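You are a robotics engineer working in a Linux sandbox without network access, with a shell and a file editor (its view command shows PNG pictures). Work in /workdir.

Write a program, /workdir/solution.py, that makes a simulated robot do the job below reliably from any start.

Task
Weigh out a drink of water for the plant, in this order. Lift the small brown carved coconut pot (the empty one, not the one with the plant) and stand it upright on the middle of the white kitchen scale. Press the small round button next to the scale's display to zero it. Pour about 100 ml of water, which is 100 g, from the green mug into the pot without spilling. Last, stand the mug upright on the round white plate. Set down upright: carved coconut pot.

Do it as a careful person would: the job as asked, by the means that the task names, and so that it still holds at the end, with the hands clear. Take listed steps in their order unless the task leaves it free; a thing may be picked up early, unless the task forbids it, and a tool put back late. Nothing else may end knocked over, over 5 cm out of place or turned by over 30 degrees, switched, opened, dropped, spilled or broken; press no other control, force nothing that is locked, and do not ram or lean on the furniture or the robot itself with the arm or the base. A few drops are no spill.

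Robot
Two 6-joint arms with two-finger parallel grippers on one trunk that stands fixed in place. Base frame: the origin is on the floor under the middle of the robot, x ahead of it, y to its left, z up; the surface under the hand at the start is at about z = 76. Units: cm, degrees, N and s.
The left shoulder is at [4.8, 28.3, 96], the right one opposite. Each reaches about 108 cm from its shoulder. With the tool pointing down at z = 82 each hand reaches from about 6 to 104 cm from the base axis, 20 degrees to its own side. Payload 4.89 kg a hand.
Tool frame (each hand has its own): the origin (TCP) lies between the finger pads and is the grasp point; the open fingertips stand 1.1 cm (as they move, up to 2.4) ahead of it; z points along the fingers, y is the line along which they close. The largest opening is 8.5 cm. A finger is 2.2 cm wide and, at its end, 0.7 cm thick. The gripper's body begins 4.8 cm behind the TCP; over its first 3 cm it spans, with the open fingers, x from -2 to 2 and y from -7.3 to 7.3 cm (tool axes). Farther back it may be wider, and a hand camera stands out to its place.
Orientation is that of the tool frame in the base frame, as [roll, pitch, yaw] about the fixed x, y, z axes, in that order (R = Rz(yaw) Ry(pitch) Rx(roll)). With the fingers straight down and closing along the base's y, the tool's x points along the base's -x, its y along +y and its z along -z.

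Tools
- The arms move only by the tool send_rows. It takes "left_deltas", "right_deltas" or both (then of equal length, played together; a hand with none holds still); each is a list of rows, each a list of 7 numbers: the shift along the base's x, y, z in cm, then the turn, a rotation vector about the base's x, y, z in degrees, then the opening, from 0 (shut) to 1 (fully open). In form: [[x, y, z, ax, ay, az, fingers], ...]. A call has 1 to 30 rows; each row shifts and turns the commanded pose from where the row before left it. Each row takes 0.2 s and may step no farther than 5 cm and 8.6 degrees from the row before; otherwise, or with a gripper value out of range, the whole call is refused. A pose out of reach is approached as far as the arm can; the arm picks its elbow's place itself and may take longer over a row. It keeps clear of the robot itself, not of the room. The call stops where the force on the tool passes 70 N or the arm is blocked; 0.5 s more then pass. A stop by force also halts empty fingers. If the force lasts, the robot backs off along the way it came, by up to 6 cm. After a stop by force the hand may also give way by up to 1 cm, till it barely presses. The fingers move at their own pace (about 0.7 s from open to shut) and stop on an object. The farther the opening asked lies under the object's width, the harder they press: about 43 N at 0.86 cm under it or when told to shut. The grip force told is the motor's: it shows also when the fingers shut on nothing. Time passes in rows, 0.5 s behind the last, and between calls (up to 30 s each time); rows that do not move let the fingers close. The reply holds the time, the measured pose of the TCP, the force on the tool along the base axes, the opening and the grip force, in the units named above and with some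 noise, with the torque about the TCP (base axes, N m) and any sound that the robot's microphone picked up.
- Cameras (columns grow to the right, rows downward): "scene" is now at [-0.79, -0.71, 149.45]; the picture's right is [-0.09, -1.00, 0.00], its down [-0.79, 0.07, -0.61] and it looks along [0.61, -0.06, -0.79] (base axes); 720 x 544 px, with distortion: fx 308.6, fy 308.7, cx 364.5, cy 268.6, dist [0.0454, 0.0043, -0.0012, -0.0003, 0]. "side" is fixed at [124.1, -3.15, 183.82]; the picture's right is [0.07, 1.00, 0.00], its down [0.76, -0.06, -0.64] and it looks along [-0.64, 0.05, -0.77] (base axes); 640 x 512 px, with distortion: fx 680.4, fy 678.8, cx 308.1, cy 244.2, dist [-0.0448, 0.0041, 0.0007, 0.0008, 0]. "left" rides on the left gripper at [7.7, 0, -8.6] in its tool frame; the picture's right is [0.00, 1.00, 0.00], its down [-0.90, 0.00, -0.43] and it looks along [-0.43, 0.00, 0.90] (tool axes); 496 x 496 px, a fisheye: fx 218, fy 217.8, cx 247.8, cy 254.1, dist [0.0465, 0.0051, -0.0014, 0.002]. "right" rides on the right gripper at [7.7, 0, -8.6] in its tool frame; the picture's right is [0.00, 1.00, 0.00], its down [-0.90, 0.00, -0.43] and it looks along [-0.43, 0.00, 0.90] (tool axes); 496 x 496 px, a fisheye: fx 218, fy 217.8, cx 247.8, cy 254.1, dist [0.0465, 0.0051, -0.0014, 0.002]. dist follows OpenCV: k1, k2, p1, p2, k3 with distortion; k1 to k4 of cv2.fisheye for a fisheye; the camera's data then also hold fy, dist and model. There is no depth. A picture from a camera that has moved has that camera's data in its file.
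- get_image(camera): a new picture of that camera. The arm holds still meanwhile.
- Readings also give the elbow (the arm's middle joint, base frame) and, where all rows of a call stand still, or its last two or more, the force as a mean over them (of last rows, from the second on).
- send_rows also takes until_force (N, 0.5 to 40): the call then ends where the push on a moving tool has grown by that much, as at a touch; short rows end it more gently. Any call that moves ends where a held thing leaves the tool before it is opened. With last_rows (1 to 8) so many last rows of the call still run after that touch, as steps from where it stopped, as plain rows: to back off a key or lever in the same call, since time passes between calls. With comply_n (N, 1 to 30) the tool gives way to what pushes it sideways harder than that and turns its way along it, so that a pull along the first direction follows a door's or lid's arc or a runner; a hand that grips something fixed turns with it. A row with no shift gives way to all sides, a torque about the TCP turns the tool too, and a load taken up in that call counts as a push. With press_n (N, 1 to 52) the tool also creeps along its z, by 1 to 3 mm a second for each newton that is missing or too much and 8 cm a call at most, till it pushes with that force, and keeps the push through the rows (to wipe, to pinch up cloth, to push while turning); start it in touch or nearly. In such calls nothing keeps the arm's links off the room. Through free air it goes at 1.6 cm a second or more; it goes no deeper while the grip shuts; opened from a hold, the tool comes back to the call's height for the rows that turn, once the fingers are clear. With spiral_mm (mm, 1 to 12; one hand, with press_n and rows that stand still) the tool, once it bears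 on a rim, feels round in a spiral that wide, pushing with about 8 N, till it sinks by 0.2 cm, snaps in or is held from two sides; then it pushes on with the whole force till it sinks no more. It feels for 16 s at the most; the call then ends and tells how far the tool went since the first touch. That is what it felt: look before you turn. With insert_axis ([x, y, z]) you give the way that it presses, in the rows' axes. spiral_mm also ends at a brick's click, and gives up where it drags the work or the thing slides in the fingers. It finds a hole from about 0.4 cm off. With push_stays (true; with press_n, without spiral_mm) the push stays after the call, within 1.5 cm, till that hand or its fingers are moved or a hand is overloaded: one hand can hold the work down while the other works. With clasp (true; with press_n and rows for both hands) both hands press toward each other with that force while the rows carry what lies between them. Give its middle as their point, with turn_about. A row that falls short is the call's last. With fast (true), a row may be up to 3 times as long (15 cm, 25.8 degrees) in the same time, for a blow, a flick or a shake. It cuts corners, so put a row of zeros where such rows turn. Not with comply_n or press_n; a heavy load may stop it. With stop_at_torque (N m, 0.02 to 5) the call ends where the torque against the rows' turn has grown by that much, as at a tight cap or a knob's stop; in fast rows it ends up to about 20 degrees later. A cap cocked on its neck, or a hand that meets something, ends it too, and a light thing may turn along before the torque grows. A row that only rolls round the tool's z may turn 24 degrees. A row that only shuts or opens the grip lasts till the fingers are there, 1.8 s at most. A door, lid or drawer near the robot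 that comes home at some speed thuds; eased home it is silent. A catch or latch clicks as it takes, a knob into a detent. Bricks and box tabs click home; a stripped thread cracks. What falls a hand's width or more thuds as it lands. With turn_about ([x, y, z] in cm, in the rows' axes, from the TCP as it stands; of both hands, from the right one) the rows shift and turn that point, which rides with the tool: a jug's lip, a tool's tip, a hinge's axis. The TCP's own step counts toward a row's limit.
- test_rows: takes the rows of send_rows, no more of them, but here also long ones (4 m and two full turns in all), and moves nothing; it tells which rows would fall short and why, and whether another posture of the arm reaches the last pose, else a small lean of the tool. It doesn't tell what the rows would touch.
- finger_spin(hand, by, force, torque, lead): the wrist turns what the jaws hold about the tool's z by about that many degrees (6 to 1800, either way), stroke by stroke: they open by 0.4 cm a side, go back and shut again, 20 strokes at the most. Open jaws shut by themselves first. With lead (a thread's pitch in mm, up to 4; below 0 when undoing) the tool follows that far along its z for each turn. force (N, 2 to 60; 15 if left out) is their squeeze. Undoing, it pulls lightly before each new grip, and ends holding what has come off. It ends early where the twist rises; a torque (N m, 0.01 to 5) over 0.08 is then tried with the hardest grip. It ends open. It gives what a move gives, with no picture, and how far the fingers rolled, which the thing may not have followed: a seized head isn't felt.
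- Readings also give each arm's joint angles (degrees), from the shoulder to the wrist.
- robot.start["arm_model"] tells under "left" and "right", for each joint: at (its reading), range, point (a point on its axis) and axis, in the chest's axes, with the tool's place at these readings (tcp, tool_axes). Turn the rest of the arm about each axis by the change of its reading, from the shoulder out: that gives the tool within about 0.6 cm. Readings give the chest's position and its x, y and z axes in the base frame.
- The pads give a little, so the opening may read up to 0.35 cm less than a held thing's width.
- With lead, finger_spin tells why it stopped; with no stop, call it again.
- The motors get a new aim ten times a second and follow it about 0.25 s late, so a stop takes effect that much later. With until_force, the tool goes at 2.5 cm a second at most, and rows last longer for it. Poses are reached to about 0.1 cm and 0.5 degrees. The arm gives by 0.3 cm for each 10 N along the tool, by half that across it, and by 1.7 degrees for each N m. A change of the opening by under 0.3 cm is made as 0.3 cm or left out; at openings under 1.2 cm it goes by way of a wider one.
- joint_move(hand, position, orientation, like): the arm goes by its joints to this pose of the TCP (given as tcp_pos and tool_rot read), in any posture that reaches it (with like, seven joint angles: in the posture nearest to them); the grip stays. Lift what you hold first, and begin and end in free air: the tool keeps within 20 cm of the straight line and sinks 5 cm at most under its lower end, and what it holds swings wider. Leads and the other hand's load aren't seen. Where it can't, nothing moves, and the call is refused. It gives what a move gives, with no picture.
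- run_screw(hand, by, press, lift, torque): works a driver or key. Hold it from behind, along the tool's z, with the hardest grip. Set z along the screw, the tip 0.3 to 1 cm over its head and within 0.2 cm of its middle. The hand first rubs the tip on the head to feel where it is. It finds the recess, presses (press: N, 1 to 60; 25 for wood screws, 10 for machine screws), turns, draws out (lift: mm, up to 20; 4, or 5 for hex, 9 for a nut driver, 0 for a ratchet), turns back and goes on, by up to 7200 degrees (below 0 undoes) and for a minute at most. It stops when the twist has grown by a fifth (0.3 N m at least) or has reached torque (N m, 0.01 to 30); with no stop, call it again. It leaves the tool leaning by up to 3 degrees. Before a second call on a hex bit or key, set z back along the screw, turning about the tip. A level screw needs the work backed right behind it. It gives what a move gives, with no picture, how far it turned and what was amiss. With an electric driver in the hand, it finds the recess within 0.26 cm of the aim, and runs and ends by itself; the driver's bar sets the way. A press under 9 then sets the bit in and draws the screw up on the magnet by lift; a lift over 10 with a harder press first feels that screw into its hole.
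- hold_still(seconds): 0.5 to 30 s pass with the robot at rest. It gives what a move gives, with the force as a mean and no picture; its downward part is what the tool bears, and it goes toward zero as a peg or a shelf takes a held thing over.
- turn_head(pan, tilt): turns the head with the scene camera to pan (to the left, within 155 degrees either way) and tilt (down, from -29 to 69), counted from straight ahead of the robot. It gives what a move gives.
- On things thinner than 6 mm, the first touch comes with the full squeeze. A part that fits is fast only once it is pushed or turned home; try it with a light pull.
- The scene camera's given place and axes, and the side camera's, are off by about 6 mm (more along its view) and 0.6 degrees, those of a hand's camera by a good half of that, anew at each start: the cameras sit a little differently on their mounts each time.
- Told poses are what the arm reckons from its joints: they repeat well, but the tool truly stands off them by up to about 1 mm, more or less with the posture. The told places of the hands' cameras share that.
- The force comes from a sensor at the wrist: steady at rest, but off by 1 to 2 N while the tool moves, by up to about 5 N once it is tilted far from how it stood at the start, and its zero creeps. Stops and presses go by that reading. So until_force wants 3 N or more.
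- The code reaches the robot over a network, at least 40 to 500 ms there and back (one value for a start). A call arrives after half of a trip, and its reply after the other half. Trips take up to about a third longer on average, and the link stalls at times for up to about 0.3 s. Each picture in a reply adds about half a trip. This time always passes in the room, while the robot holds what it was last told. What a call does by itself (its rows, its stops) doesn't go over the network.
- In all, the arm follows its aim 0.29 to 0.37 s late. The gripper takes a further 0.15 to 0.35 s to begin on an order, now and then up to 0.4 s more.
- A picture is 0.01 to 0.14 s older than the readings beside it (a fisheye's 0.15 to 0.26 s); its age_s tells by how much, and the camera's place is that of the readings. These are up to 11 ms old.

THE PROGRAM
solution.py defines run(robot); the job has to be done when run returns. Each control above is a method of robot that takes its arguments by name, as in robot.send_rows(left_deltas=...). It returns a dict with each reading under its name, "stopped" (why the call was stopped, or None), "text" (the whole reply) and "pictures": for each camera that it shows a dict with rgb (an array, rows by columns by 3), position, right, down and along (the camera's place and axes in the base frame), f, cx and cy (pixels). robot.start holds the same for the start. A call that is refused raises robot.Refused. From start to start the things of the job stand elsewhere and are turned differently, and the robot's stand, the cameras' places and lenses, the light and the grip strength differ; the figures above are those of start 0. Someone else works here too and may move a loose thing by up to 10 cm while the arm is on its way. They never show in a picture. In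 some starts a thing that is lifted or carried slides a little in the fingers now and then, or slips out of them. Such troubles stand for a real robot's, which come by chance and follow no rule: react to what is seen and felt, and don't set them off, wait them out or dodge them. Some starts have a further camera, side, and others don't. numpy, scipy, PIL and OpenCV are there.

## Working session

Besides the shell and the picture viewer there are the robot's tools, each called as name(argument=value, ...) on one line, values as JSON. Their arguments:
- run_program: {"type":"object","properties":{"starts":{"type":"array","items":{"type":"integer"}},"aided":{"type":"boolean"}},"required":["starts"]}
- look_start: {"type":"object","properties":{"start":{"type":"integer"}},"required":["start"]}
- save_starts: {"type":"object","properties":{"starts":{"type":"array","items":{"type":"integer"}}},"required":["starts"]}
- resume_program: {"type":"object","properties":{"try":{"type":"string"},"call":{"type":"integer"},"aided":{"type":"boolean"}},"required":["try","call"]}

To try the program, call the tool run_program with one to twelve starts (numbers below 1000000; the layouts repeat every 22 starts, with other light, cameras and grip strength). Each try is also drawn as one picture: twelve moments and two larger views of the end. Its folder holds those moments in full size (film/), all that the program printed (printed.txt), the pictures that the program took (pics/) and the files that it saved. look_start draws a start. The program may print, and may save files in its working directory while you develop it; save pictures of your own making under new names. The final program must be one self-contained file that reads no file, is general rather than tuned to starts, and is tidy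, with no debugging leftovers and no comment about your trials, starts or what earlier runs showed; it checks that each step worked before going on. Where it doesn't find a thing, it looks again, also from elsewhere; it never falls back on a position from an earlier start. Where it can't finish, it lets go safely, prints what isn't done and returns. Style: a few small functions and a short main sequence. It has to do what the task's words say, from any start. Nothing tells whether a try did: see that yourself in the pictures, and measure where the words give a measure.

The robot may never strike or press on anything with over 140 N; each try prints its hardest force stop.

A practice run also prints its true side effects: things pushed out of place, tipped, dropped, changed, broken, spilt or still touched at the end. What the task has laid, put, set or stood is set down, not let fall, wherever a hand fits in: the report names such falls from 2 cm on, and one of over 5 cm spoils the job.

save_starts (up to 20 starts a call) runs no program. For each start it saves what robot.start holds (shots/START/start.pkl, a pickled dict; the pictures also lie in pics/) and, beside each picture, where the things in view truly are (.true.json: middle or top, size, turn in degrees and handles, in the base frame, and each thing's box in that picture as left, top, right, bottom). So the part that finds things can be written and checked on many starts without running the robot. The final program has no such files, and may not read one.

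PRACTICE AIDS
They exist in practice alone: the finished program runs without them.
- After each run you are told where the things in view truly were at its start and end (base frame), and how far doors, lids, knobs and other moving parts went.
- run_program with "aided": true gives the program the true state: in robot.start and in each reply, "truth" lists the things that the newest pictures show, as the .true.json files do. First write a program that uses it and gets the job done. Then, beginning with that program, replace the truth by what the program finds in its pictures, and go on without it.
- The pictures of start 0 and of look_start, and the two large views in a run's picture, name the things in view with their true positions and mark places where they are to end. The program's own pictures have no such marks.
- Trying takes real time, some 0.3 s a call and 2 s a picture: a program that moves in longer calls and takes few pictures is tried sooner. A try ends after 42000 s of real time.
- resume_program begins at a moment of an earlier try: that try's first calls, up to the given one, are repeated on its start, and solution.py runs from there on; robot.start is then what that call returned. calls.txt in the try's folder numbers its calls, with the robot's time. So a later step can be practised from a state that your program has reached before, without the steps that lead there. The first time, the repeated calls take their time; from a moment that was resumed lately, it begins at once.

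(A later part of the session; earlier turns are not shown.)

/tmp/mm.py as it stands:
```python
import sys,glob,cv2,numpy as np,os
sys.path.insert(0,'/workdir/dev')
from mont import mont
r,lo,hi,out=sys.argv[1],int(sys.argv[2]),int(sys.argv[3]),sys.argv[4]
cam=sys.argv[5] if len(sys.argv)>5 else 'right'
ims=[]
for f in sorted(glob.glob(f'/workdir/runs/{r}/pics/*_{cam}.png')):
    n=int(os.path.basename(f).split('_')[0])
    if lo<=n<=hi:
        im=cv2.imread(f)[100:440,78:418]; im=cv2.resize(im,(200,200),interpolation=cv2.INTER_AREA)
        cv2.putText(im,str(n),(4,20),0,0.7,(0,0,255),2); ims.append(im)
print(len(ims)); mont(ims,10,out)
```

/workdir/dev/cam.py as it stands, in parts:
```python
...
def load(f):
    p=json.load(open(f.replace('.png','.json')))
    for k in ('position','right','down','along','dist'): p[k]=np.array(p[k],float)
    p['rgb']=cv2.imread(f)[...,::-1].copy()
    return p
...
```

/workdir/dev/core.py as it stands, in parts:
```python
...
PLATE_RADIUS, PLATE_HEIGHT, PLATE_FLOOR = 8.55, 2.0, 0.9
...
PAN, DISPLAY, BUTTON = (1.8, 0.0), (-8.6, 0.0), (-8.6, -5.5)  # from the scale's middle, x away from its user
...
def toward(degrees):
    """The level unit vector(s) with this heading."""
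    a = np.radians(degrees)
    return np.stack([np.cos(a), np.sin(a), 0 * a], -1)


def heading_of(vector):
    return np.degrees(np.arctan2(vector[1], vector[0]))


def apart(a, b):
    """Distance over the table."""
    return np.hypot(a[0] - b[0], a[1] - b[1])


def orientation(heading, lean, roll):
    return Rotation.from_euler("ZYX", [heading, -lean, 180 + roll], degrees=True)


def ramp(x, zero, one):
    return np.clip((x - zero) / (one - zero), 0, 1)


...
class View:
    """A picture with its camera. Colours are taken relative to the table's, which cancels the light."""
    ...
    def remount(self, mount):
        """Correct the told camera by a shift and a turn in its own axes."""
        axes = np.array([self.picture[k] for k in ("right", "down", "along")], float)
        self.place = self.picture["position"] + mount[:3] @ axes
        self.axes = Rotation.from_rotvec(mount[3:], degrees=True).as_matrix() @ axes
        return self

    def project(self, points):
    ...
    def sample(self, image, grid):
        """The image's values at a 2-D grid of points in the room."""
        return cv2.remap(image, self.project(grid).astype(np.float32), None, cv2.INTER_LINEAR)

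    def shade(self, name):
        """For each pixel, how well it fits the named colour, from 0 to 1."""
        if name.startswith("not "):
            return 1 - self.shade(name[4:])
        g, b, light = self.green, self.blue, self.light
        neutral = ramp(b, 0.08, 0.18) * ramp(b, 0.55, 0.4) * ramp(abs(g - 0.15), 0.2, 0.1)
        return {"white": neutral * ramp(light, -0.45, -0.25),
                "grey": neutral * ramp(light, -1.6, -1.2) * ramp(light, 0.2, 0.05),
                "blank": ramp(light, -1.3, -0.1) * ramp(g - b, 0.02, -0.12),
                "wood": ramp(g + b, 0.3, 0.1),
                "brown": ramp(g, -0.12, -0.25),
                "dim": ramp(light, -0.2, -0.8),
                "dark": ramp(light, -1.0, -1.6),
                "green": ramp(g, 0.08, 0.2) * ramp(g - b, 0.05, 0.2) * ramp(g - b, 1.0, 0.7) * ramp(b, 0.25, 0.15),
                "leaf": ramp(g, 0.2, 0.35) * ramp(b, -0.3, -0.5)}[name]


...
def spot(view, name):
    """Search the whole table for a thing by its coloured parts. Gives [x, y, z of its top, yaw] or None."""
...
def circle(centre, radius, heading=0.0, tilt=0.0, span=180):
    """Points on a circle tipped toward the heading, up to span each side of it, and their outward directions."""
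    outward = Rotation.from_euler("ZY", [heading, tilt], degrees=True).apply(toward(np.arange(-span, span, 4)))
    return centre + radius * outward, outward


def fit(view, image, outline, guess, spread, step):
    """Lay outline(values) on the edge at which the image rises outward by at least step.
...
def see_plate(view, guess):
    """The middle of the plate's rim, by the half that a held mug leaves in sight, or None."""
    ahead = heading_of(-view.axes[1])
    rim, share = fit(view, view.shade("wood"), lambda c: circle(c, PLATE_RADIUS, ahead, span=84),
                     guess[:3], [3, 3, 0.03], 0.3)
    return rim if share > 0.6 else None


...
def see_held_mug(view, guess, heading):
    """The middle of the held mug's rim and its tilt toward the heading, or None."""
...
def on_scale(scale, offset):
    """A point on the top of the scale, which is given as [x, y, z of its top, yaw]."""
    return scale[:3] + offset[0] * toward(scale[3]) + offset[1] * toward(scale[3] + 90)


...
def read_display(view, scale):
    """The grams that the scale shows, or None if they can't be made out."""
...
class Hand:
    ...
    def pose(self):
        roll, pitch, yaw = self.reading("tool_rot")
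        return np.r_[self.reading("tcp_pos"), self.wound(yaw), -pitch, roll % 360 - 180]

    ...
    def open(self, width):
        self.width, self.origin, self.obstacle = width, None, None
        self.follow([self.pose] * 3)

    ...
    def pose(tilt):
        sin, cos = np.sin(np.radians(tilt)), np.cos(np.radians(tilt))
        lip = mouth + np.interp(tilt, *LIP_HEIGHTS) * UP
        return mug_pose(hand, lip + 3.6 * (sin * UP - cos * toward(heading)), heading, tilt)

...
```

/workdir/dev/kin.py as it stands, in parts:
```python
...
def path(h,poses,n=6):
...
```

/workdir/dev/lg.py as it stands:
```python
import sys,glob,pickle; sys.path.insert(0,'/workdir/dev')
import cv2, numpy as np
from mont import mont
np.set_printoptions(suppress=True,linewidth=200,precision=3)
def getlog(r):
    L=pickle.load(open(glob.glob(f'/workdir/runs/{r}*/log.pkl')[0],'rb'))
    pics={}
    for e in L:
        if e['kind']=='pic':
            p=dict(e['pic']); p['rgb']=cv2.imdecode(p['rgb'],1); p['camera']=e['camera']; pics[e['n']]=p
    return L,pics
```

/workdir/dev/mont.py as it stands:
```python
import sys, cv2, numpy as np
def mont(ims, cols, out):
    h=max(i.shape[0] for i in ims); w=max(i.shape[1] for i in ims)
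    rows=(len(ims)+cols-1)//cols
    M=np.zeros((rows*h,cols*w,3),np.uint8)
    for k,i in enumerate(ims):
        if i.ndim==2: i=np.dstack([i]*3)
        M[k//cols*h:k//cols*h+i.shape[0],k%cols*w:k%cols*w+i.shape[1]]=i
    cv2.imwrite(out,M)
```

View /tmp/a140.png

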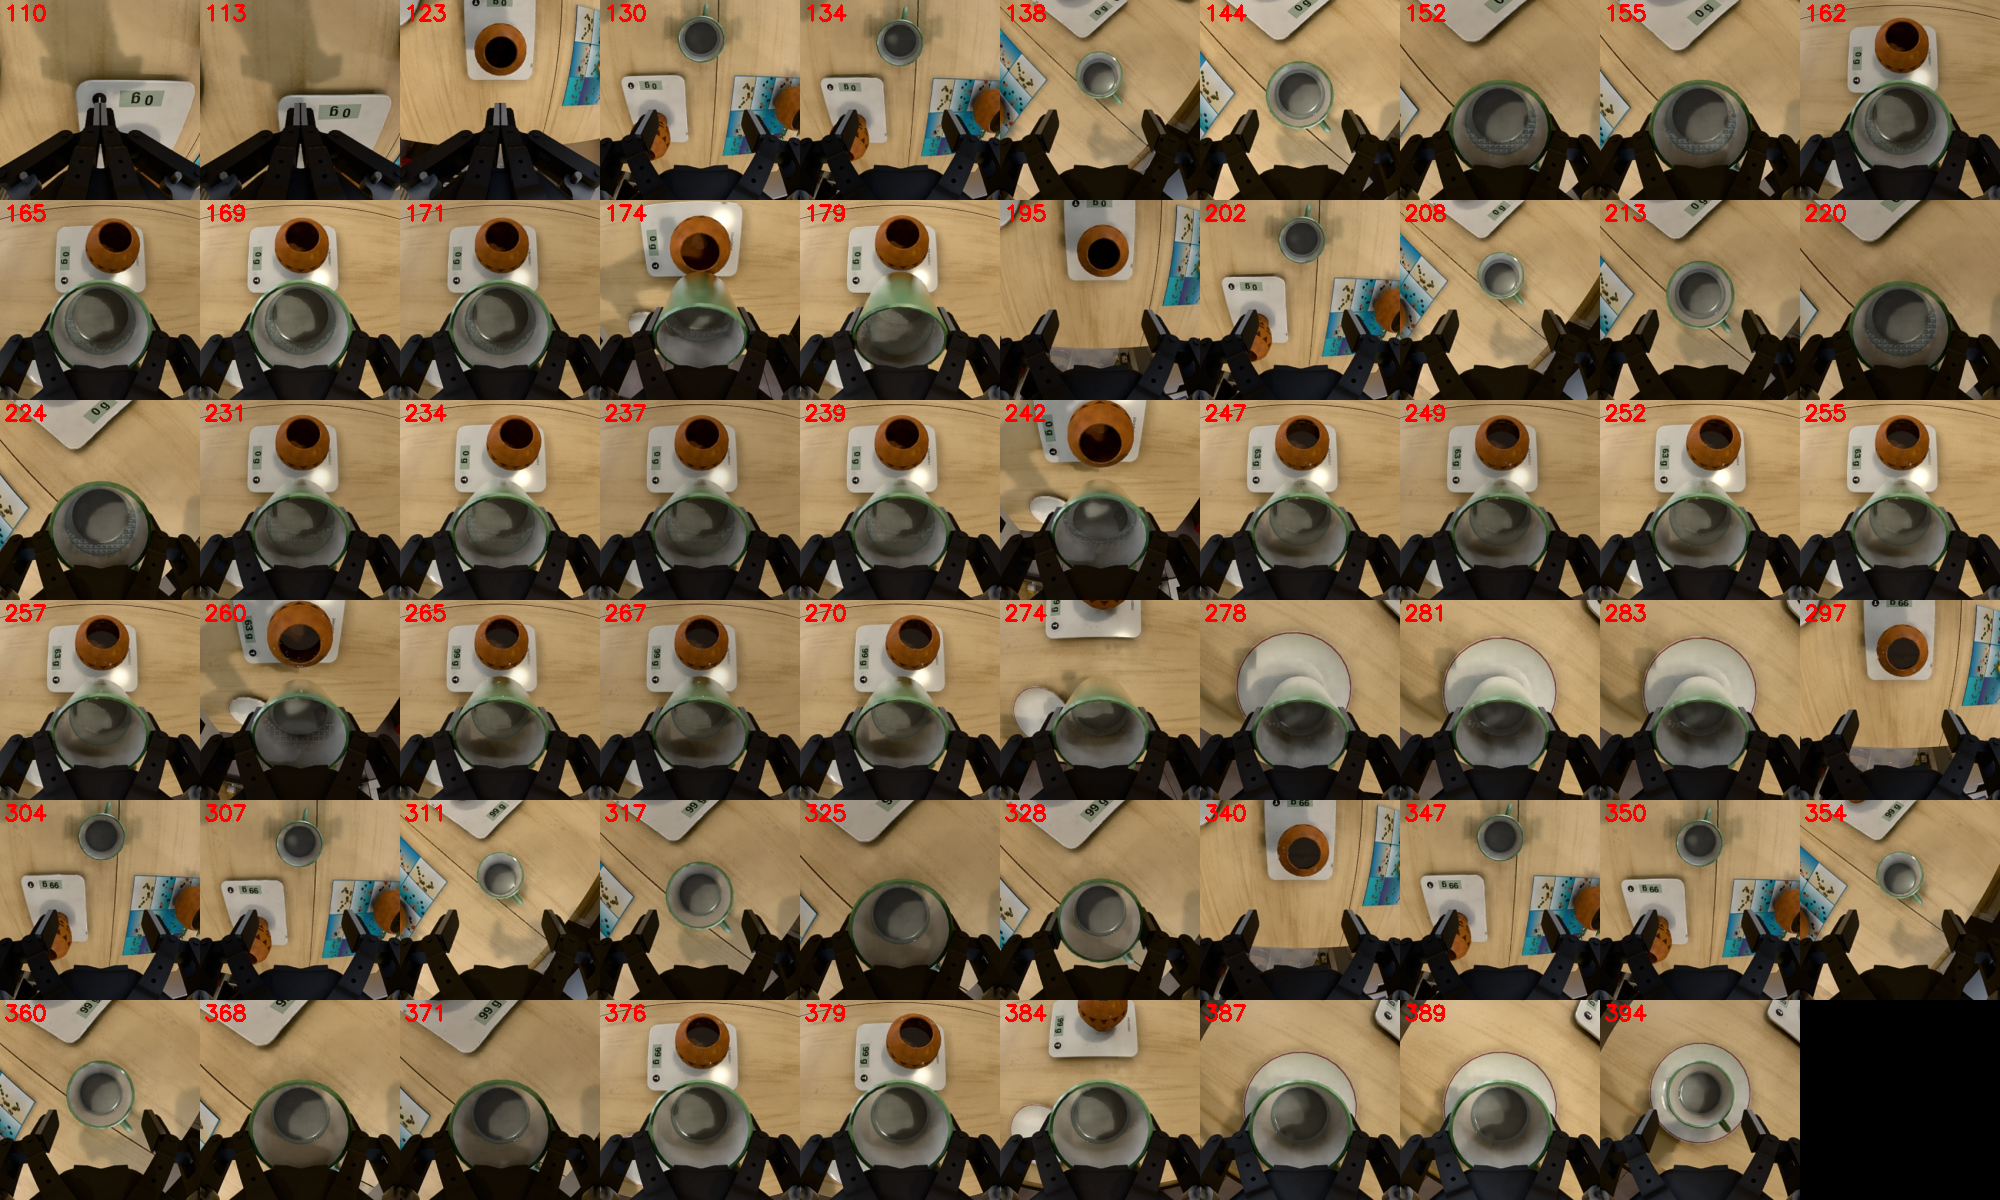

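View /tmp/a136.png

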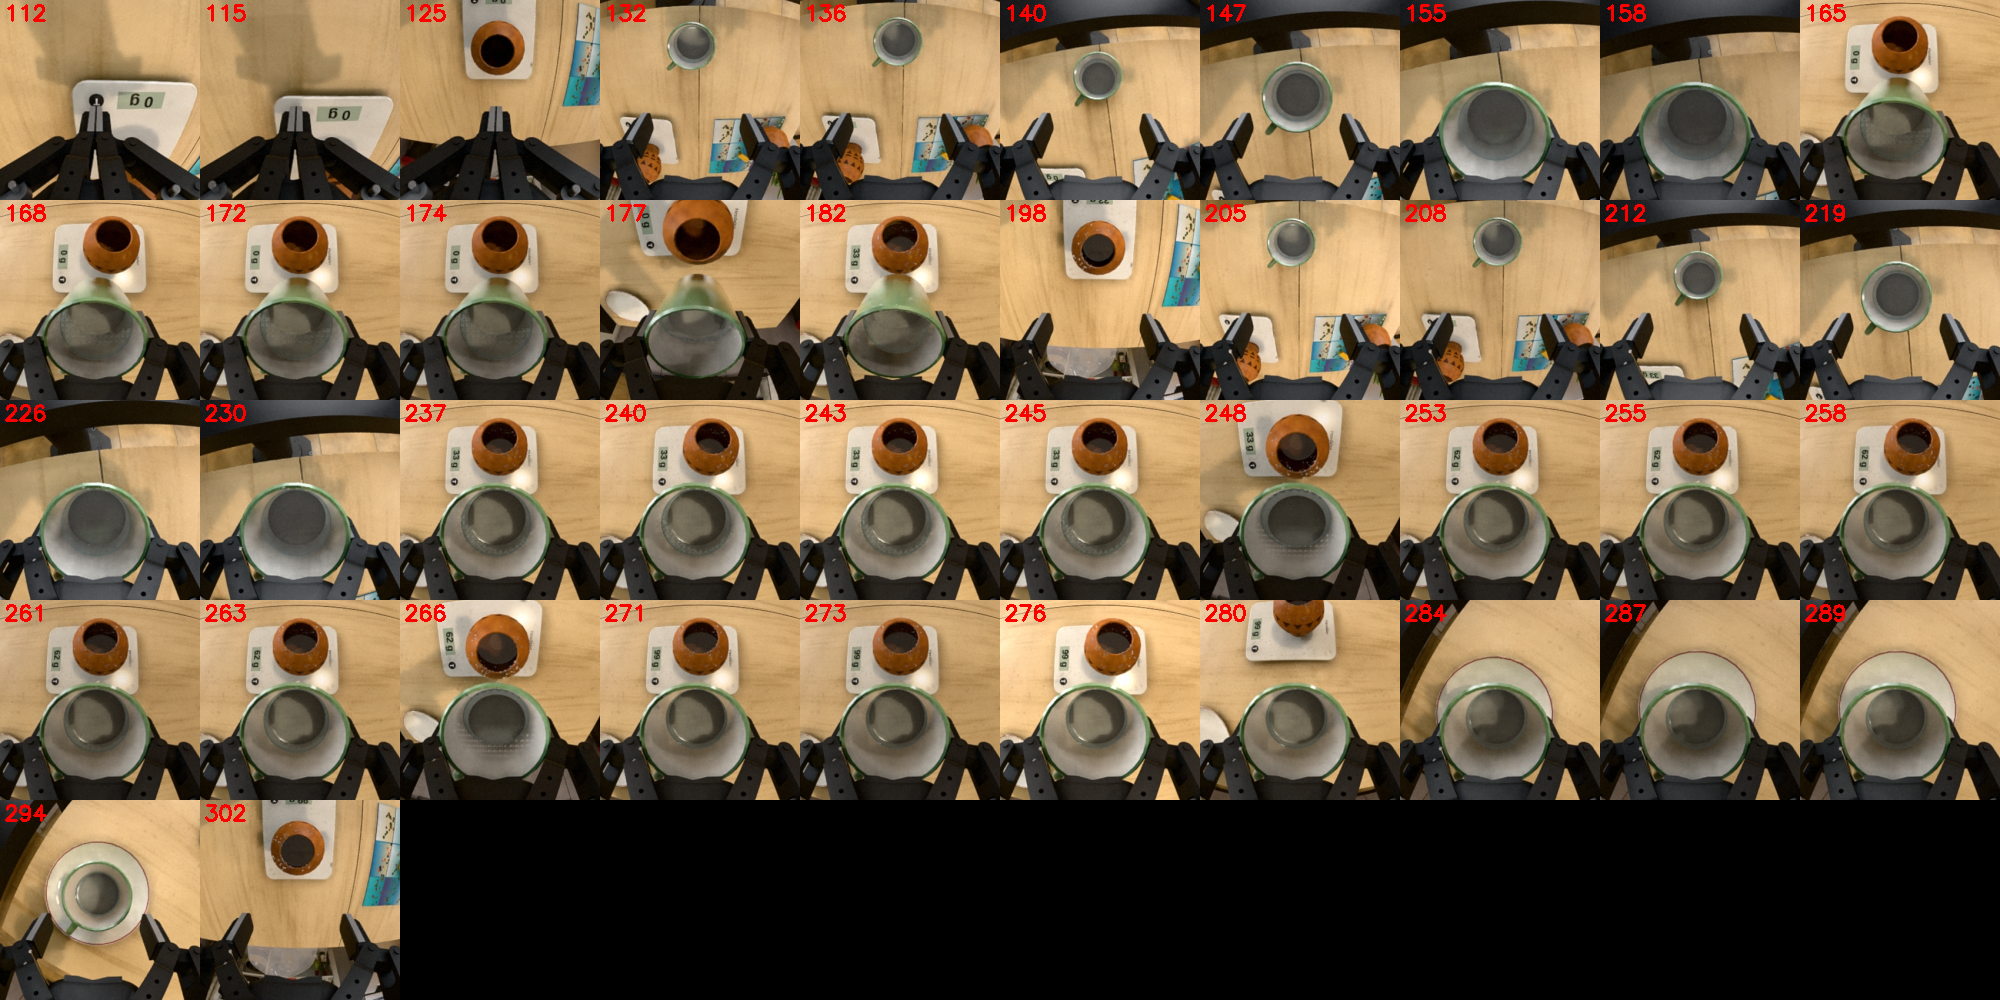

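```bash
cd /workdir; cp dev/core.py dev/core_v3.py; cat > dev/pic.py <<'E'
import json,glob,os,cv2,numpy as np
def pic(run,n,cam='right'):
    b=f'/workdir/runs/{run}/pics/{n:03d}_{cam}'
    p=json.load(open(b+'.json')); p['rgb']=cv2.imread(b+'.png')[...,::-1].copy()
    for k in ('position','right','down','along'): p[k]=np.array(p[k])
    return p
def nums(run,cam='right'):
    return sorted(int(os.path.basename(f).split('_')[0]) for f in glob.glob(f'/workdir/runs/{run}/pics/*_{cam}.png'))
E
cat > /tmp/pl.py <<'E'
import sys; sys.path.insert(0,'/workdir/dev')
from pic import *
from core import *
from mont import mont
ims=[]
for run,n,g in [('029_start137',234,[35,-26.7,78]),('029_start137',450,[35,-26.7,78]),('029_start145',386,[39.2,-20.7,78])]:
    v=View(pic(run,n))
    sl=np.s_[150:330,140:360]
    for im in [v.picture['rgb'][...,::-1], v.shade('wood')*255, np.clip(128-200*(v.green+v.blue),0,255), np.clip(128-300*v.green,0,255)]:
        ims.append(cv2.resize(np.uint8(im[sl]),None,fx=2.2,fy=2.2,interpolation=cv2.INTER_NEAREST))
    ahead = heading_of(-v.axes[1])
    print(fit(v, v.shade("wood"), lambda c: circle(c, PLATE_RADIUS, ahead, span=84), np.array(g,float), [3, 3, 0.03], 0.3))
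mont(ims,4,'/tmp/pl.png')
E
python3 /tmp/pl.py
```

```text
(array([ 34.97213202, -26.71527755,  78.00028138]), np.float64(0.47619047619047616))
(array([ 35. , -26.7,  78. ]), np.float64(0.0))
(array([ 39.02912672, -20.44963396,  78.00158067]), np.float64(1.0))
```

View /tmp/pl.png

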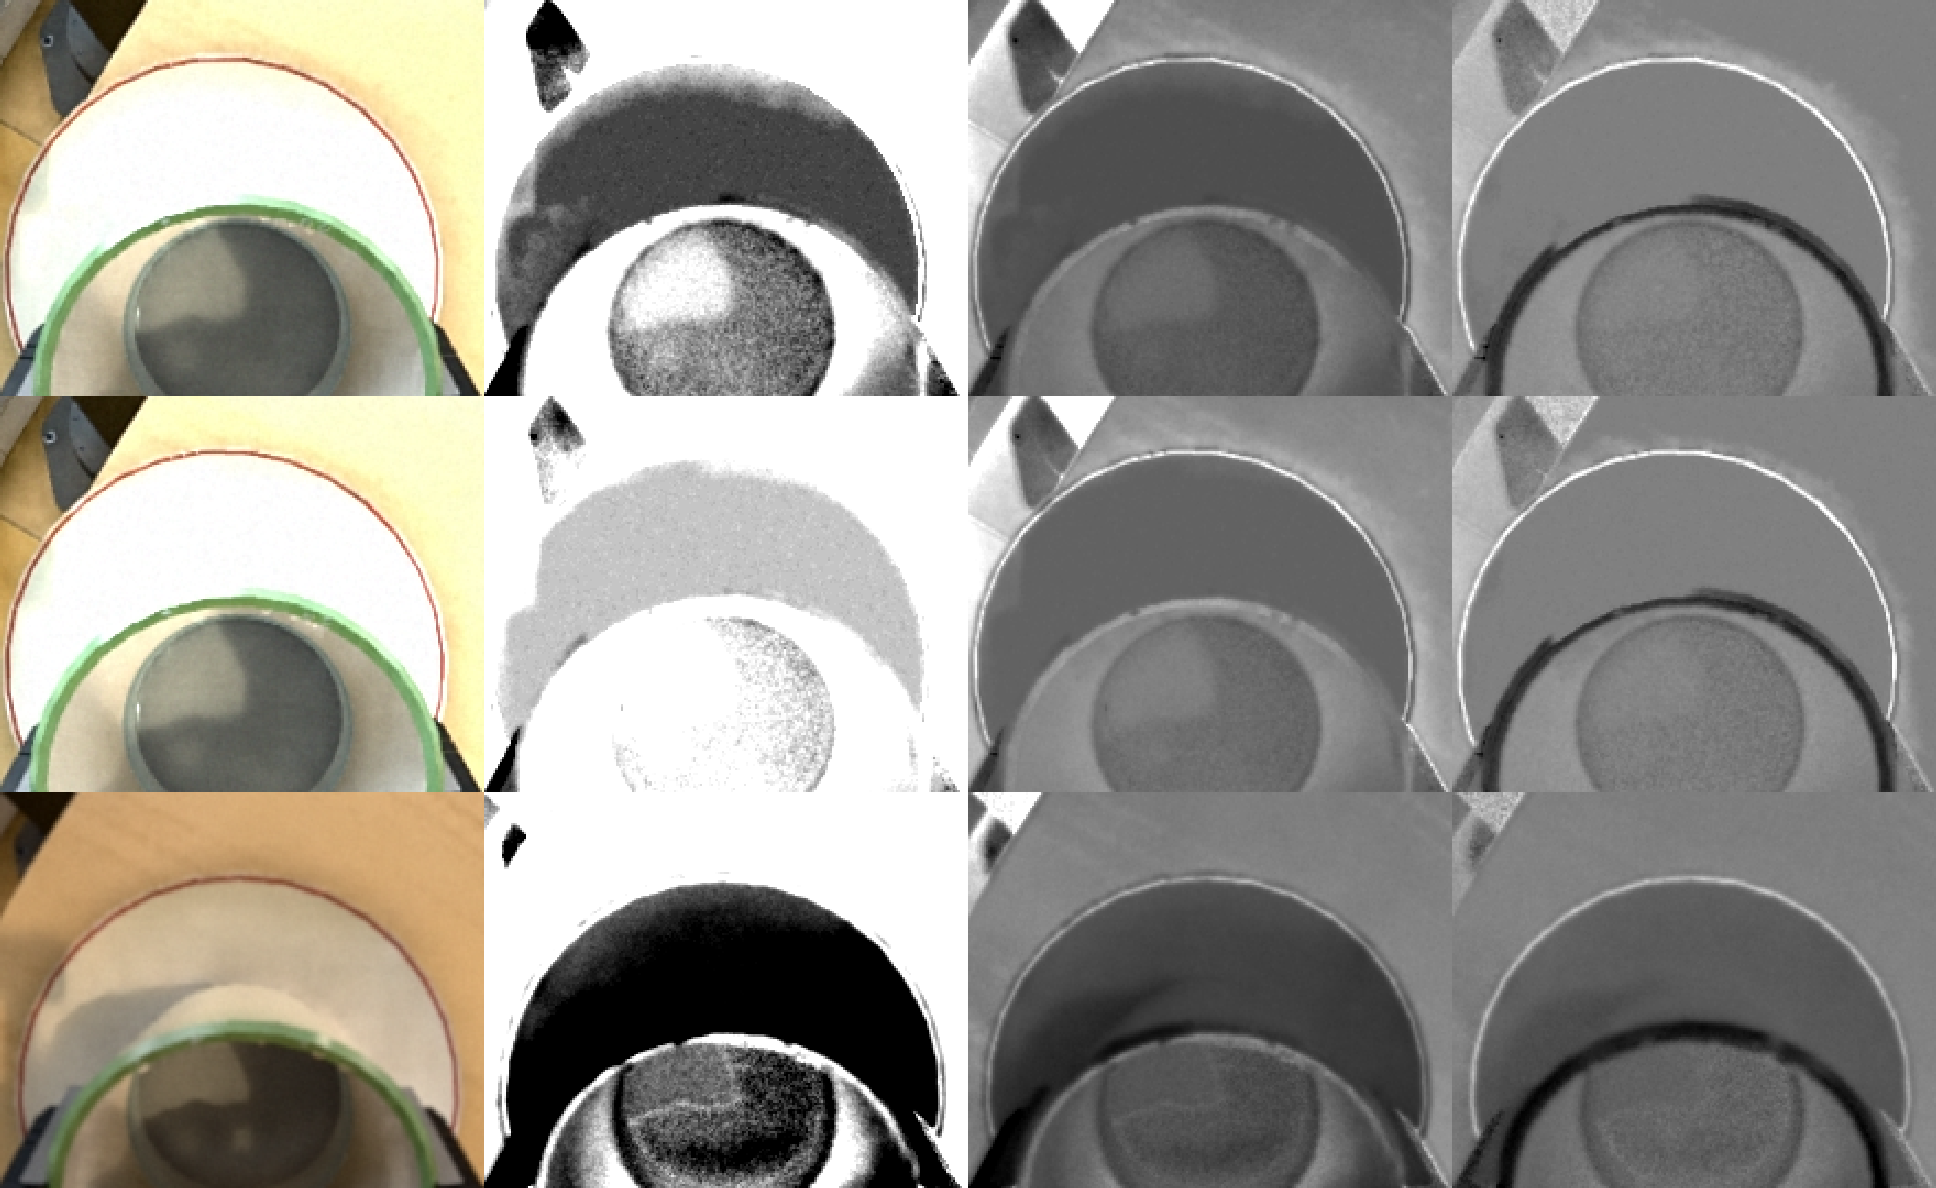

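```bash
cd /workdir; nproc; cat > dev/mkset.py <<'E'
from lg import *
import os,collections
S=[]
for d in sorted(glob.glob('/workdir/runs/0*')):
    r=os.path.basename(d)
    if r[:3] not in ('015','018','020','028') or not os.path.exists(d+'/log.pkl'): continue
    L=pickle.load(open(d+'/log.pkl','rb'))
    P={e['n']:e for e in L if e['kind']=='pic'}
    looks={e['n']:e for e in L if e['kind']=='look'}
    for e in L:
        if e['kind'] in ('see_mouth','see_mug','see_plate','see_scale','read','spot','hold'):
            x=dict(e); x['run']=r; x['pic']=P[e['n']]['pic']; x['camera']=P[e['n']]['camera']; x['caller']=looks.get(e['n'],{}).get('caller'); x['lookpose']=looks.get(e['n'],{}).get('pose'); S.append(x)
print(collections.Counter(x['kind'] for x in S))
pickle.dump(S,open('/tmp/set.pkl','wb'))
E
cd dev; python3 mkset.py; ls -la /tmp/set.pkl
cat > plt2.py <<'E'
from lg import *
from core import *
from pic import *
from multiprocessing import Pool
S=[x for x in pickle.load(open('/tmp/set.pkl','rb')) if x['kind']=='see_plate' and x['result'] is not None]
def load(x,gain=1):
    p=dict(x['pic']); rgb=cv2.imdecode(p['rgb'],1) if p['rgb'].ndim<3 else p['rgb']
    p['rgb']=np.uint8(np.clip(rgb*float(gain),0,255)); return p
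for n in (234,240,243,250,307,379,450,520,538,598,670):
    S.append(dict(run='137',n=n,pic=pic('029_start137',n),mount=np.zeros(6),result=np.array([35,-26.7,78.])))
def job(a):
    x,gain=a
    v=View(load(x,gain),x['mount']); ahead=heading_of(-v.axes[1]); rng=np.random.default_rng(x['n'])
    g=x['result']+np.r_[rng.uniform(-1.8,1.8,2),0]
    far=x['result']+rng.uniform(5,10)*toward(rng.uniform(0,360))
    out=[]
    for im,step in [(v.shade('wood'),0.3),(-v.green-v.blue,0.1),(-v.green-v.blue,0.15),(-v.green-v.blue,0.2)]:
        o=lambda c: circle(c,PLATE_RADIUS,ahead,span=84)
        r,s=fit(v,im,o,g,[3,3,0.03],step); r2,s2=fit(v,im,o,far,[3,3,0.03],step)
        out.append([apart(r,x['result']),s,s2 if apart(r2,x['result'])>0.5 else 0])
    return out
if __name__=='__main__':
    with Pool() as p:
        for gain in (0.5,1,1.4,1.8):
            R=np.array(p.map(job,[(x,gain) for x in S]))
            for k,name in enumerate(['wood','warm.1','warm.15','warm.2']):
                ok=R[:,k,1]>0.6
                print(gain,name,'found',ok.sum(),'/',len(S),'min share %.2f'%R[:,k,1].min(),'p5 %.2f'%np.percentile(R[:,k,1],5),'max err found %.2f'%R[ok,k,0].max(),'median %.2f'%np.median(R[ok,k,0]),'false max share %.2f'%R[:,k,2].max())
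E
OMP_NUM_THREADS=1 timeout 560 python3 plt2.py
```

```text
2
Counter({'see_scale': 473, 'see_mouth': 380, 'spot': 327, 'read': 280, 'hold': 279, 'see_mug': 186, 'see_plate': 57})
-rw-r--r-- 1 agent agent 744471060 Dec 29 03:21 /tmp/set.pkl
0.5 wood found 60 / 68 min share 0.00 p5 0.00 max err found 0.10 median 0.01 false max share 0.21
0.5 warm.1 found 68 / 68 min share 0.98 p5 1.00 max err found 0.14 median 0.04 false max share 0.31
0.5 warm.15 found 68 / 68 min share 0.98 p5 0.98 max err found 0.14 median 0.04 false max share 0.21
0.5 warm.2 found 68 / 68 min share 0.79 p5 0.89 max err found 0.14 median 0.04 false max share 0.19
1 wood found 60 / 68 min share 0.00 p5 0.01 max err found 0.09 median 0.00 false max share 0.19
1 warm.1 found 68 / 68 min share 0.98 p5 1.00 max err found 0.13 median 0.04 false max share 0.36
1 warm.15 found 68 / 68 min share 0.98 p5 1.00 max err found 0.14 median 0.04 false max share 0.26
1 warm.2 found 68 / 68 min share 0.86 p5 0.93 max err found 0.14 median 0.04 false max share 0.24
1.4 wood found 52 / 68 min share 0.00 p5 0.00 max err found 0.10 median 0.01 false max share 0.19
1.4 warm.1 found 68 / 68 min share 0.95 p5 0.96 max err found 0.14 median 0.04 false max share 0.48
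1.4 warm.15 found 68 / 68 min share 0.95 p5 0.96 max err found 0.14 median 0.04 false max share 0.43
1.4 warm.2 found 68 / 68 min share 0.83 p5 0.91 max err found 0.15 median 0.04 false max share 0.31
1.8 wood found 21 / 68 min share 0.00 p5 0.00 max err found 0.09 median 0.05 false max share 0.19
1.8 warm.1 found 68 / 68 min share 0.81 p5 0.87 max err found 0.15 median 0.04 false max share 0.50
1.8 warm.15 found 68 / 68 min share 0.69 p5 0.81 max err found 0.18 median 0.04 false max share 0.45
1.8 warm.2 found 68 / 68 min share 0.62 p5 0.72 max err found 0.18 median 0.04 false max share 0.40
```

```bash
cd /workdir/dev; python3 - <<'E'
s=open('core.py').read()
old='''    rim, share = fit(view, view.shade("wood"), lambda c: circle(c, PLATE_RADIUS, ahead, span=84),
                     guess[:3], [3, 3, 0.03], 0.3)
'''
new='''    rim, share = fit(view, -view.green - view.blue, lambda c: circle(c, PLATE_RADIUS, ahead, span=84),
                     guess[:3], [3, 3, 0.03], 0.15)
'''
assert s.count(old)==1
s=s.replace(old,new)
old='''                "wood": ramp(g + b, 0.3, 0.1),\n'''
assert s.count(old)==1 and s.count('"wood"')==1
s=s.replace(old,'')
open('core.py','w').write(s)
E
cat > bright.py <<'E'
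from lg import *
from core import *
from pic import *
import os
def table(p):
    v=View.__new__(View); v.picture=p; v.remount(np.zeros(6))
    x,y=np.meshgrid(np.arange(30.,80),np.arange(-40.,30)); t=v.sample(p['rgb'],np.dstack([x,y,0*x+76])).reshape(-1,3).astype(float)
    t=t[(t.mean(1)>45)&(t[:,0]>1.15*t[:,2])]
    return np.median(t,0)
if __name__=='__main__':
    rows={'scene':[],'left':[],'right':[]}
    for d in sorted(glob.glob('/workdir/shots/*')):
        st=pickle.load(open(d+'/start.pkl','rb'))
        for c in rows: rows[c].append((os.path.basename(d),table(st['pictures'][c])))
    for d in sorted(glob.glob('/workdir/runs/029*')):
        r=os.path.basename(d)
        for c in rows: rows[c].append((r,table(pic(r,0,c))))
    for c in rows:
        rows[c].sort(key=lambda a:a[1][2]+a[1][1])
        print(c,len(rows[c]),'darkest',rows[c][:3],'median',rows[c][len(rows[c])//2],'brightest',rows[c][-5:],sep='\n   ')
E
python3 bright.py
```

```text
scene
   52
   darkest
   [('8', array([156., 128.,  88.])), ('25', array([167., 137.,  87.])), ('2', array([160., 134.,  91.]))]
   median
   ('1', array([218., 163., 102.]))
   brightest
   [('029_start137', array([218., 182., 129.])), ('029_start145', array([225., 186., 126.])), ('17', array([231., 190., 130.])), ('36', array([222., 190., 138.])), ('21', array([218., 192., 137.]))]
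left
   52
   darkest
   [('2', array([159., 133.,  89.])), ('3', array([167., 135.,  87.])), ('0', array([163., 136.,  92.]))]
   median
   ('029_start142', array([202., 162., 104.]))
   brightest
   [('029_start145', array([231., 188., 124.])), ('10', array([228., 190., 126.])), ('029_start144', array([227., 186., 132.])), ('38', array([229., 192., 140.])), ('7', array([253., 211., 143.]))]
right
   52
   darkest
   [('16', array([157., 126.,  86.])), ('14', array([157., 132.,  95.])), ('029_start141', array([161., 135.,  94.]))]
   median
   ('29', array([181., 154., 113.]))
   brightest
   [('029_start144', array([203., 180., 134.])), ('26', array([234., 197., 135.])), ('4', array([252., 209., 146.])), ('029_start143', array([254., 236., 166.])), ('029_start137', array([254., 253., 186.]))]
```

```bash
cd /workdir; python3 /tmp/mm.py 029_start137 0 130 /tmp/l137.png left; python3 - <<'E'
import sys; sys.path.insert(0,'/workdir/dev')
import glob,cv2
from mont import mont
ims=[cv2.resize(cv2.imread(sorted(glob.glob(d+'/pics/*_scene.png'))[1]),None,fx=.66,fy=.66,interpolation=cv2.INTER_AREA) for d in sorted(glob.glob('/workdir/runs/029*'))]
mont(ims,4,'/tmp/sc.png')
E
```

```text
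14
```

View /tmp/l137.png

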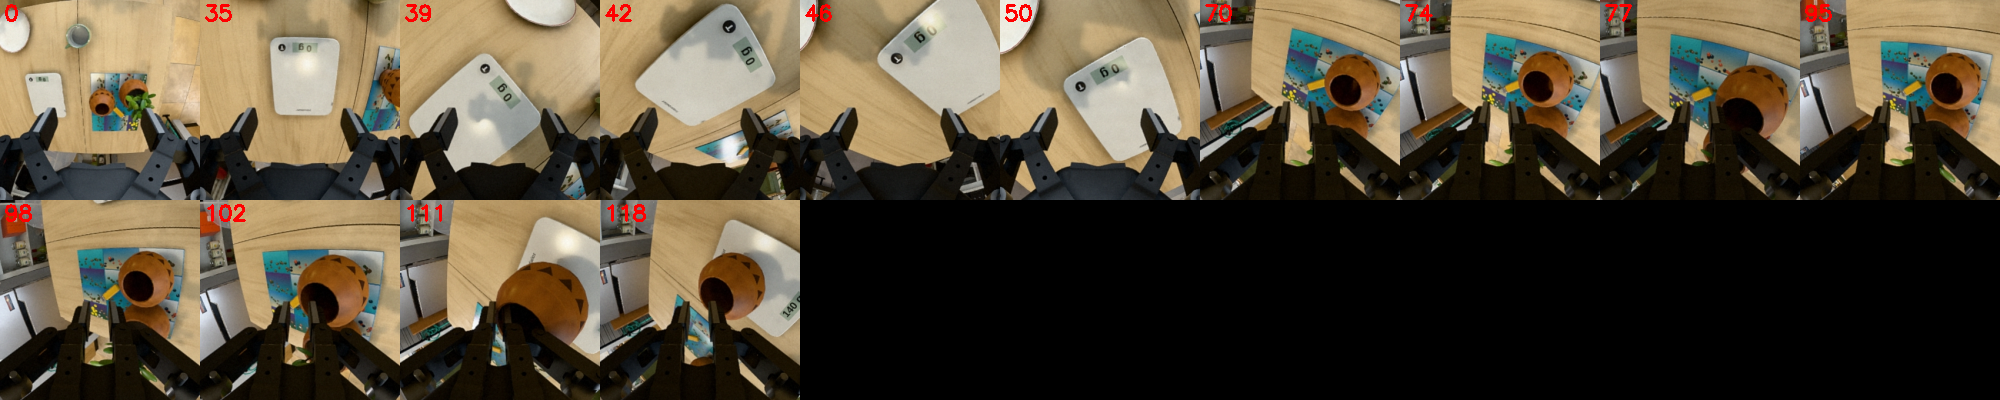

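```bash
cd /workdir/dev; cat > expo.py <<'E'
from lg import *
import core
from core import *
from bright import table
from multiprocessing import Pool
import collections
ALL=pickle.load(open('/tmp/set.pkl','rb'))
def load(x,green):
    p=dict(x['pic']); p['rgb']=cv2.imdecode(p['rgb'],1)
    if green: p['rgb']=np.uint8(np.clip(p['rgb']*(green/G[x['run'],x['camera']]),0,255))
    return p
G={}
for x in ALL:
    if (x['run'],x['camera']) not in G: G[x['run'],x['camera']]=table(load(x,0))[1]
def job(a):
    i,green=a; x=ALL[i]; k=x['kind']; p=load(x,green)
    if k=='spot':
        r=spot(View(p),x['name']); t=x['result']
        return (k+' '+x['name']), 'none' if r is None else 'ok' if apart(r,t)<2.5 and abs((r[3]-t[3]+180)%360-180)<10 else 'WRONG'
    v=View(p,x['mount'])
    if k=='read':
        r=read_display(v,x['scale']); return k,'none' if r is None else 'ok' if r==x['result'] else 'WRONG'
    if k=='hold':
        pose,(offset,lean)=x['pose'],x['old']; turn=orientation(*pose[3:])
        r=see_held_mug(v,np.r_[pose[:3]+turn.apply(offset),lean-pose[4]],pose[3])
        return k,'none' if r is None else 'ok' if np.linalg.norm(turn.inv().apply(r[:3]-pose[:3])-x['new'][0])<0.3 and abs(pose[4]+r[3]-x['new'][1])<2.5 else 'WRONG'
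    r=getattr(core,k)(v,x['guess']); t=x['result']
    good = r is not None and np.linalg.norm((r-t)[:3])<0.5 and (k!='see_mug' or abs((r[3]-t[3]+180)%360-180)<10)
    return k,'none' if r is None else 'ok' if good else 'WRONG'
if __name__=='__main__':
    kinds=sys.argv[1].split(','); every=int(sys.argv[2]); greens=list(map(int,sys.argv[3:]))
    idx=[i for i,x in enumerate(ALL) if x['kind'] in kinds and (x['share']>0.55 if x['kind']=='hold' else x['result'] is not None)][::every]
    with Pool(2) as p:
        for green in greens:
            R=p.map(job,[(i,green) for i in idx]); C=collections.defaultdict(collections.Counter)
            for k,r in R: C[k][r]+=1
            print(green,{k:dict(c) for k,c in C.items()},flush=True)
            print('   wrong:',[(ALL[i]['run'],ALL[i]['n']) for i,(k,r) in zip(idx,R) if r=='WRONG'][:12])
E
OMP_NUM_THREADS=1 timeout 570 python3 expo.py spot 1 100 230 260
```

```text
100 {'spot scale': {'ok': 96, 'WRONG': 1}, 'spot pot': {'ok': 46}, 'spot plant': {'ok': 46}, 'spot mug': {'ok': 87}, 'spot plate': {'ok': 35}}
   wrong: [('015_start57', 24)]
230 {'spot scale': {'ok': 94, 'WRONG': 2, 'none': 1}, 'spot pot': {'ok': 42, 'WRONG': 4}, 'spot plant': {'ok': 46}, 'spot mug': {'none': 7, 'ok': 80}, 'spot plate': {'ok': 35}}
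   wrong: [('015_start57', 24), ('020_start118', 24), ('020_start118', 32), ('020_start118', 40), ('020_start118', 48), ('028_start129', 7)]
260 {'spot scale': {'none': 97}, 'spot pot': {'ok': 42, 'WRONG': 4}, 'spot plant': {'ok': 46}, 'spot mug': {'none': 66, 'ok': 21}, 'spot plate': {'none': 35}}
   wrong: [('020_start118', 24), ('020_start118', 32), ('020_start118', 40), ('020_start118', 48)]
```

```bash
cd /workdir/dev; OMP_NUM_THREADS=1 timeout 570 python3 expo.py see_scale,see_mouth,see_mug,hold,read 3 100 260 290
```

```text
100 {'see_scale': {'ok': 152}, 'see_mouth': {'ok': 126}, 'see_mug': {'ok': 64}, 'hold': {'ok': 89}, 'read': {'ok': 98}}
   wrong: []
260 {'see_scale': {'ok': 83, 'none': 66, 'WRONG': 3}, 'see_mouth': {'ok': 126}, 'see_mug': {'ok': 64}, 'hold': {'ok': 89}, 'read': {'ok': 98}}
   wrong: [('015_start60', 10), ('015_start60', 20), ('015_start61', 21)]
290 {'see_scale': {'ok': 86, 'none': 63, 'WRONG': 3}, 'see_mouth': {'ok': 126}, 'see_mug': {'ok': 64}, 'hold': {'ok': 89}, 'read': {'ok': 98}}
   wrong: [('015_start60', 20), ('018_start56', 23), ('018_start57', 2)]
```

```bash
cd /workdir/dev; cat > expo2.py <<'E'
from expo import *
from pic import pic,nums
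def images(v):
    d=v.blue-v.green
    return {'old':(v.shade('blank'),0.2),
            'lin.2/.05':(d+0.2*v.light,0.05),
            'lin.4/.07':(d+0.4*v.light,0.07),
            'clip.05':(d+0.3*np.clip(v.light,-1.3,-0.1),0.05),
            'blue.08':(v.blue+v.light,0.08),
            }
def job2(a):
    i,green=a; x=ALL[i]; v=View(load(x,green),x['mount']); out=[]
    rng=np.random.default_rng(i); t=x['result']
    g=t+np.r_[rng.uniform(-1.5,1.5,2),0,rng.uniform(-3,3)]
    far=t+np.r_[rng.uniform(5,10)*toward(rng.uniform(0,360)),0]
    for name,(im,step) in images(v).items():
        r,s=fit(v,im,panel_outline,g,[3,3,.5,8],step)
        r2,s2=fit(v,im,panel_outline,far,[3,3,.5,8],step) if i%3==0 else (t,0)
        m=lambda q: v.project(np.array([on_scale(q,BUTTON),on_scale(q,(DISPLAY[0],2))]))
        out.append([abs(m(r)-m(t)).max(),s,s2 if apart(r2,t)>.5 else 0])
    return out
if __name__=='__main__':
    idx=[i for i,x in enumerate(ALL) if x['kind']=='see_scale' and x['result'] is not None][::4]
    names=list(images(View(load(ALL[idx[0]],0))))
    with Pool(2) as p:
        for green in (0,230,260,290):
            R=np.array(p.map(job2,[(i,green) for i in idx]))
            for k,name in enumerate(names):
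                ok=R[:,k,1]>.55
                print(green,name.ljust(10),'found',ok.sum(),'/',len(idx),'share min %.2f p5 %.2f'%(R[:,k,1].min(),np.percentile(R[:,k,1],5)),'px err med %.2f p95 %.2f max %.2f'%tuple(np.percentile(R[ok,k,0],[50,95,100])),'false %.2f'%R[:,k,2].max(),flush=True)
E
OMP_NUM_THREADS=1 timeout 570 python3 expo2.py
```

```text
0 old        found 118 / 118 share min 0.70 p5 0.84 px err med 0.04 p95 0.17 max 0.39 false 0.33
0 lin.2/.05  found 118 / 118 share min 0.65 p5 0.79 px err med 0.26 p95 0.64 max 1.08 false 0.43
0 lin.4/.07  found 118 / 118 share min 0.63 p5 0.78 px err med 0.28 p95 0.64 max 1.11 false 0.42
0 clip.05    found 118 / 118 share min 0.63 p5 0.78 px err med 0.25 p95 0.65 max 1.22 false 0.43
0 blue.08    found 118 / 118 share min 0.62 p5 0.74 px err med 0.29 p95 0.69 max 0.88 false 0.42
230 old        found 107 / 118 share min 0.36 p5 0.47 px err med 0.61 p95 1.64 max 2.06 false 0.34
230 lin.2/.05  found 118 / 118 share min 0.60 p5 0.69 px err med 0.27 p95 0.77 max 1.19 false 0.46
230 lin.4/.07  found 118 / 118 share min 0.58 p5 0.68 px err med 0.27 p95 0.74 max 1.18 false 0.43
230 clip.05    found 118 / 118 share min 0.60 p5 0.69 px err med 0.26 p95 0.73 max 1.53 false 0.44
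230 blue.08    found 118 / 118 share min 0.58 p5 0.68 px err med 0.27 p95 0.70 max 1.15 false 0.43
260 old        found 65 / 118 share min 0.15 p5 0.43 px err med 1.07 p95 1.81 max 2.47 false 0.42
260 lin.2/.05  found 116 / 118 share min 0.52 p5 0.65 px err med 0.38 p95 0.96 max 1.37 false 0.45
260 lin.4/.07  found 116 / 118 share min 0.49 p5 0.64 px err med 0.35 p95 0.96 max 1.37 false 0.46
260 clip.05    found 116 / 118 share min 0.53 p5 0.65 px err med 0.34 p95 0.93 max 1.31 false 0.45
260 blue.08    found 116 / 118 share min 0.49 p5 0.63 px err med 0.35 p95 0.96 max 1.32 false 0.47
290 old        found 61 / 118 share min 0.15 p5 0.40 px err med 0.93 p95 1.73 max 2.35 false 0.35
290 lin.2/.05  found 112 / 118 share min 0.45 p5 0.55 px err med 0.43 p95 1.06 max 2.05 false 0.47
290 lin.4/.07  found 111 / 118 share min 0.44 p5 0.54 px err med 0.38 p95 1.18 max 1.98 false 0.47
290 clip.05    found 111 / 118 share min 0.44 p5 0.55 px err med 0.39 p95 0.92 max 2.05 false 0.46
290 blue.08    found 109 / 118 share min 0.44 p5 0.53 px err med 0.38 p95 1.23 max 1.77 false 0.44
```

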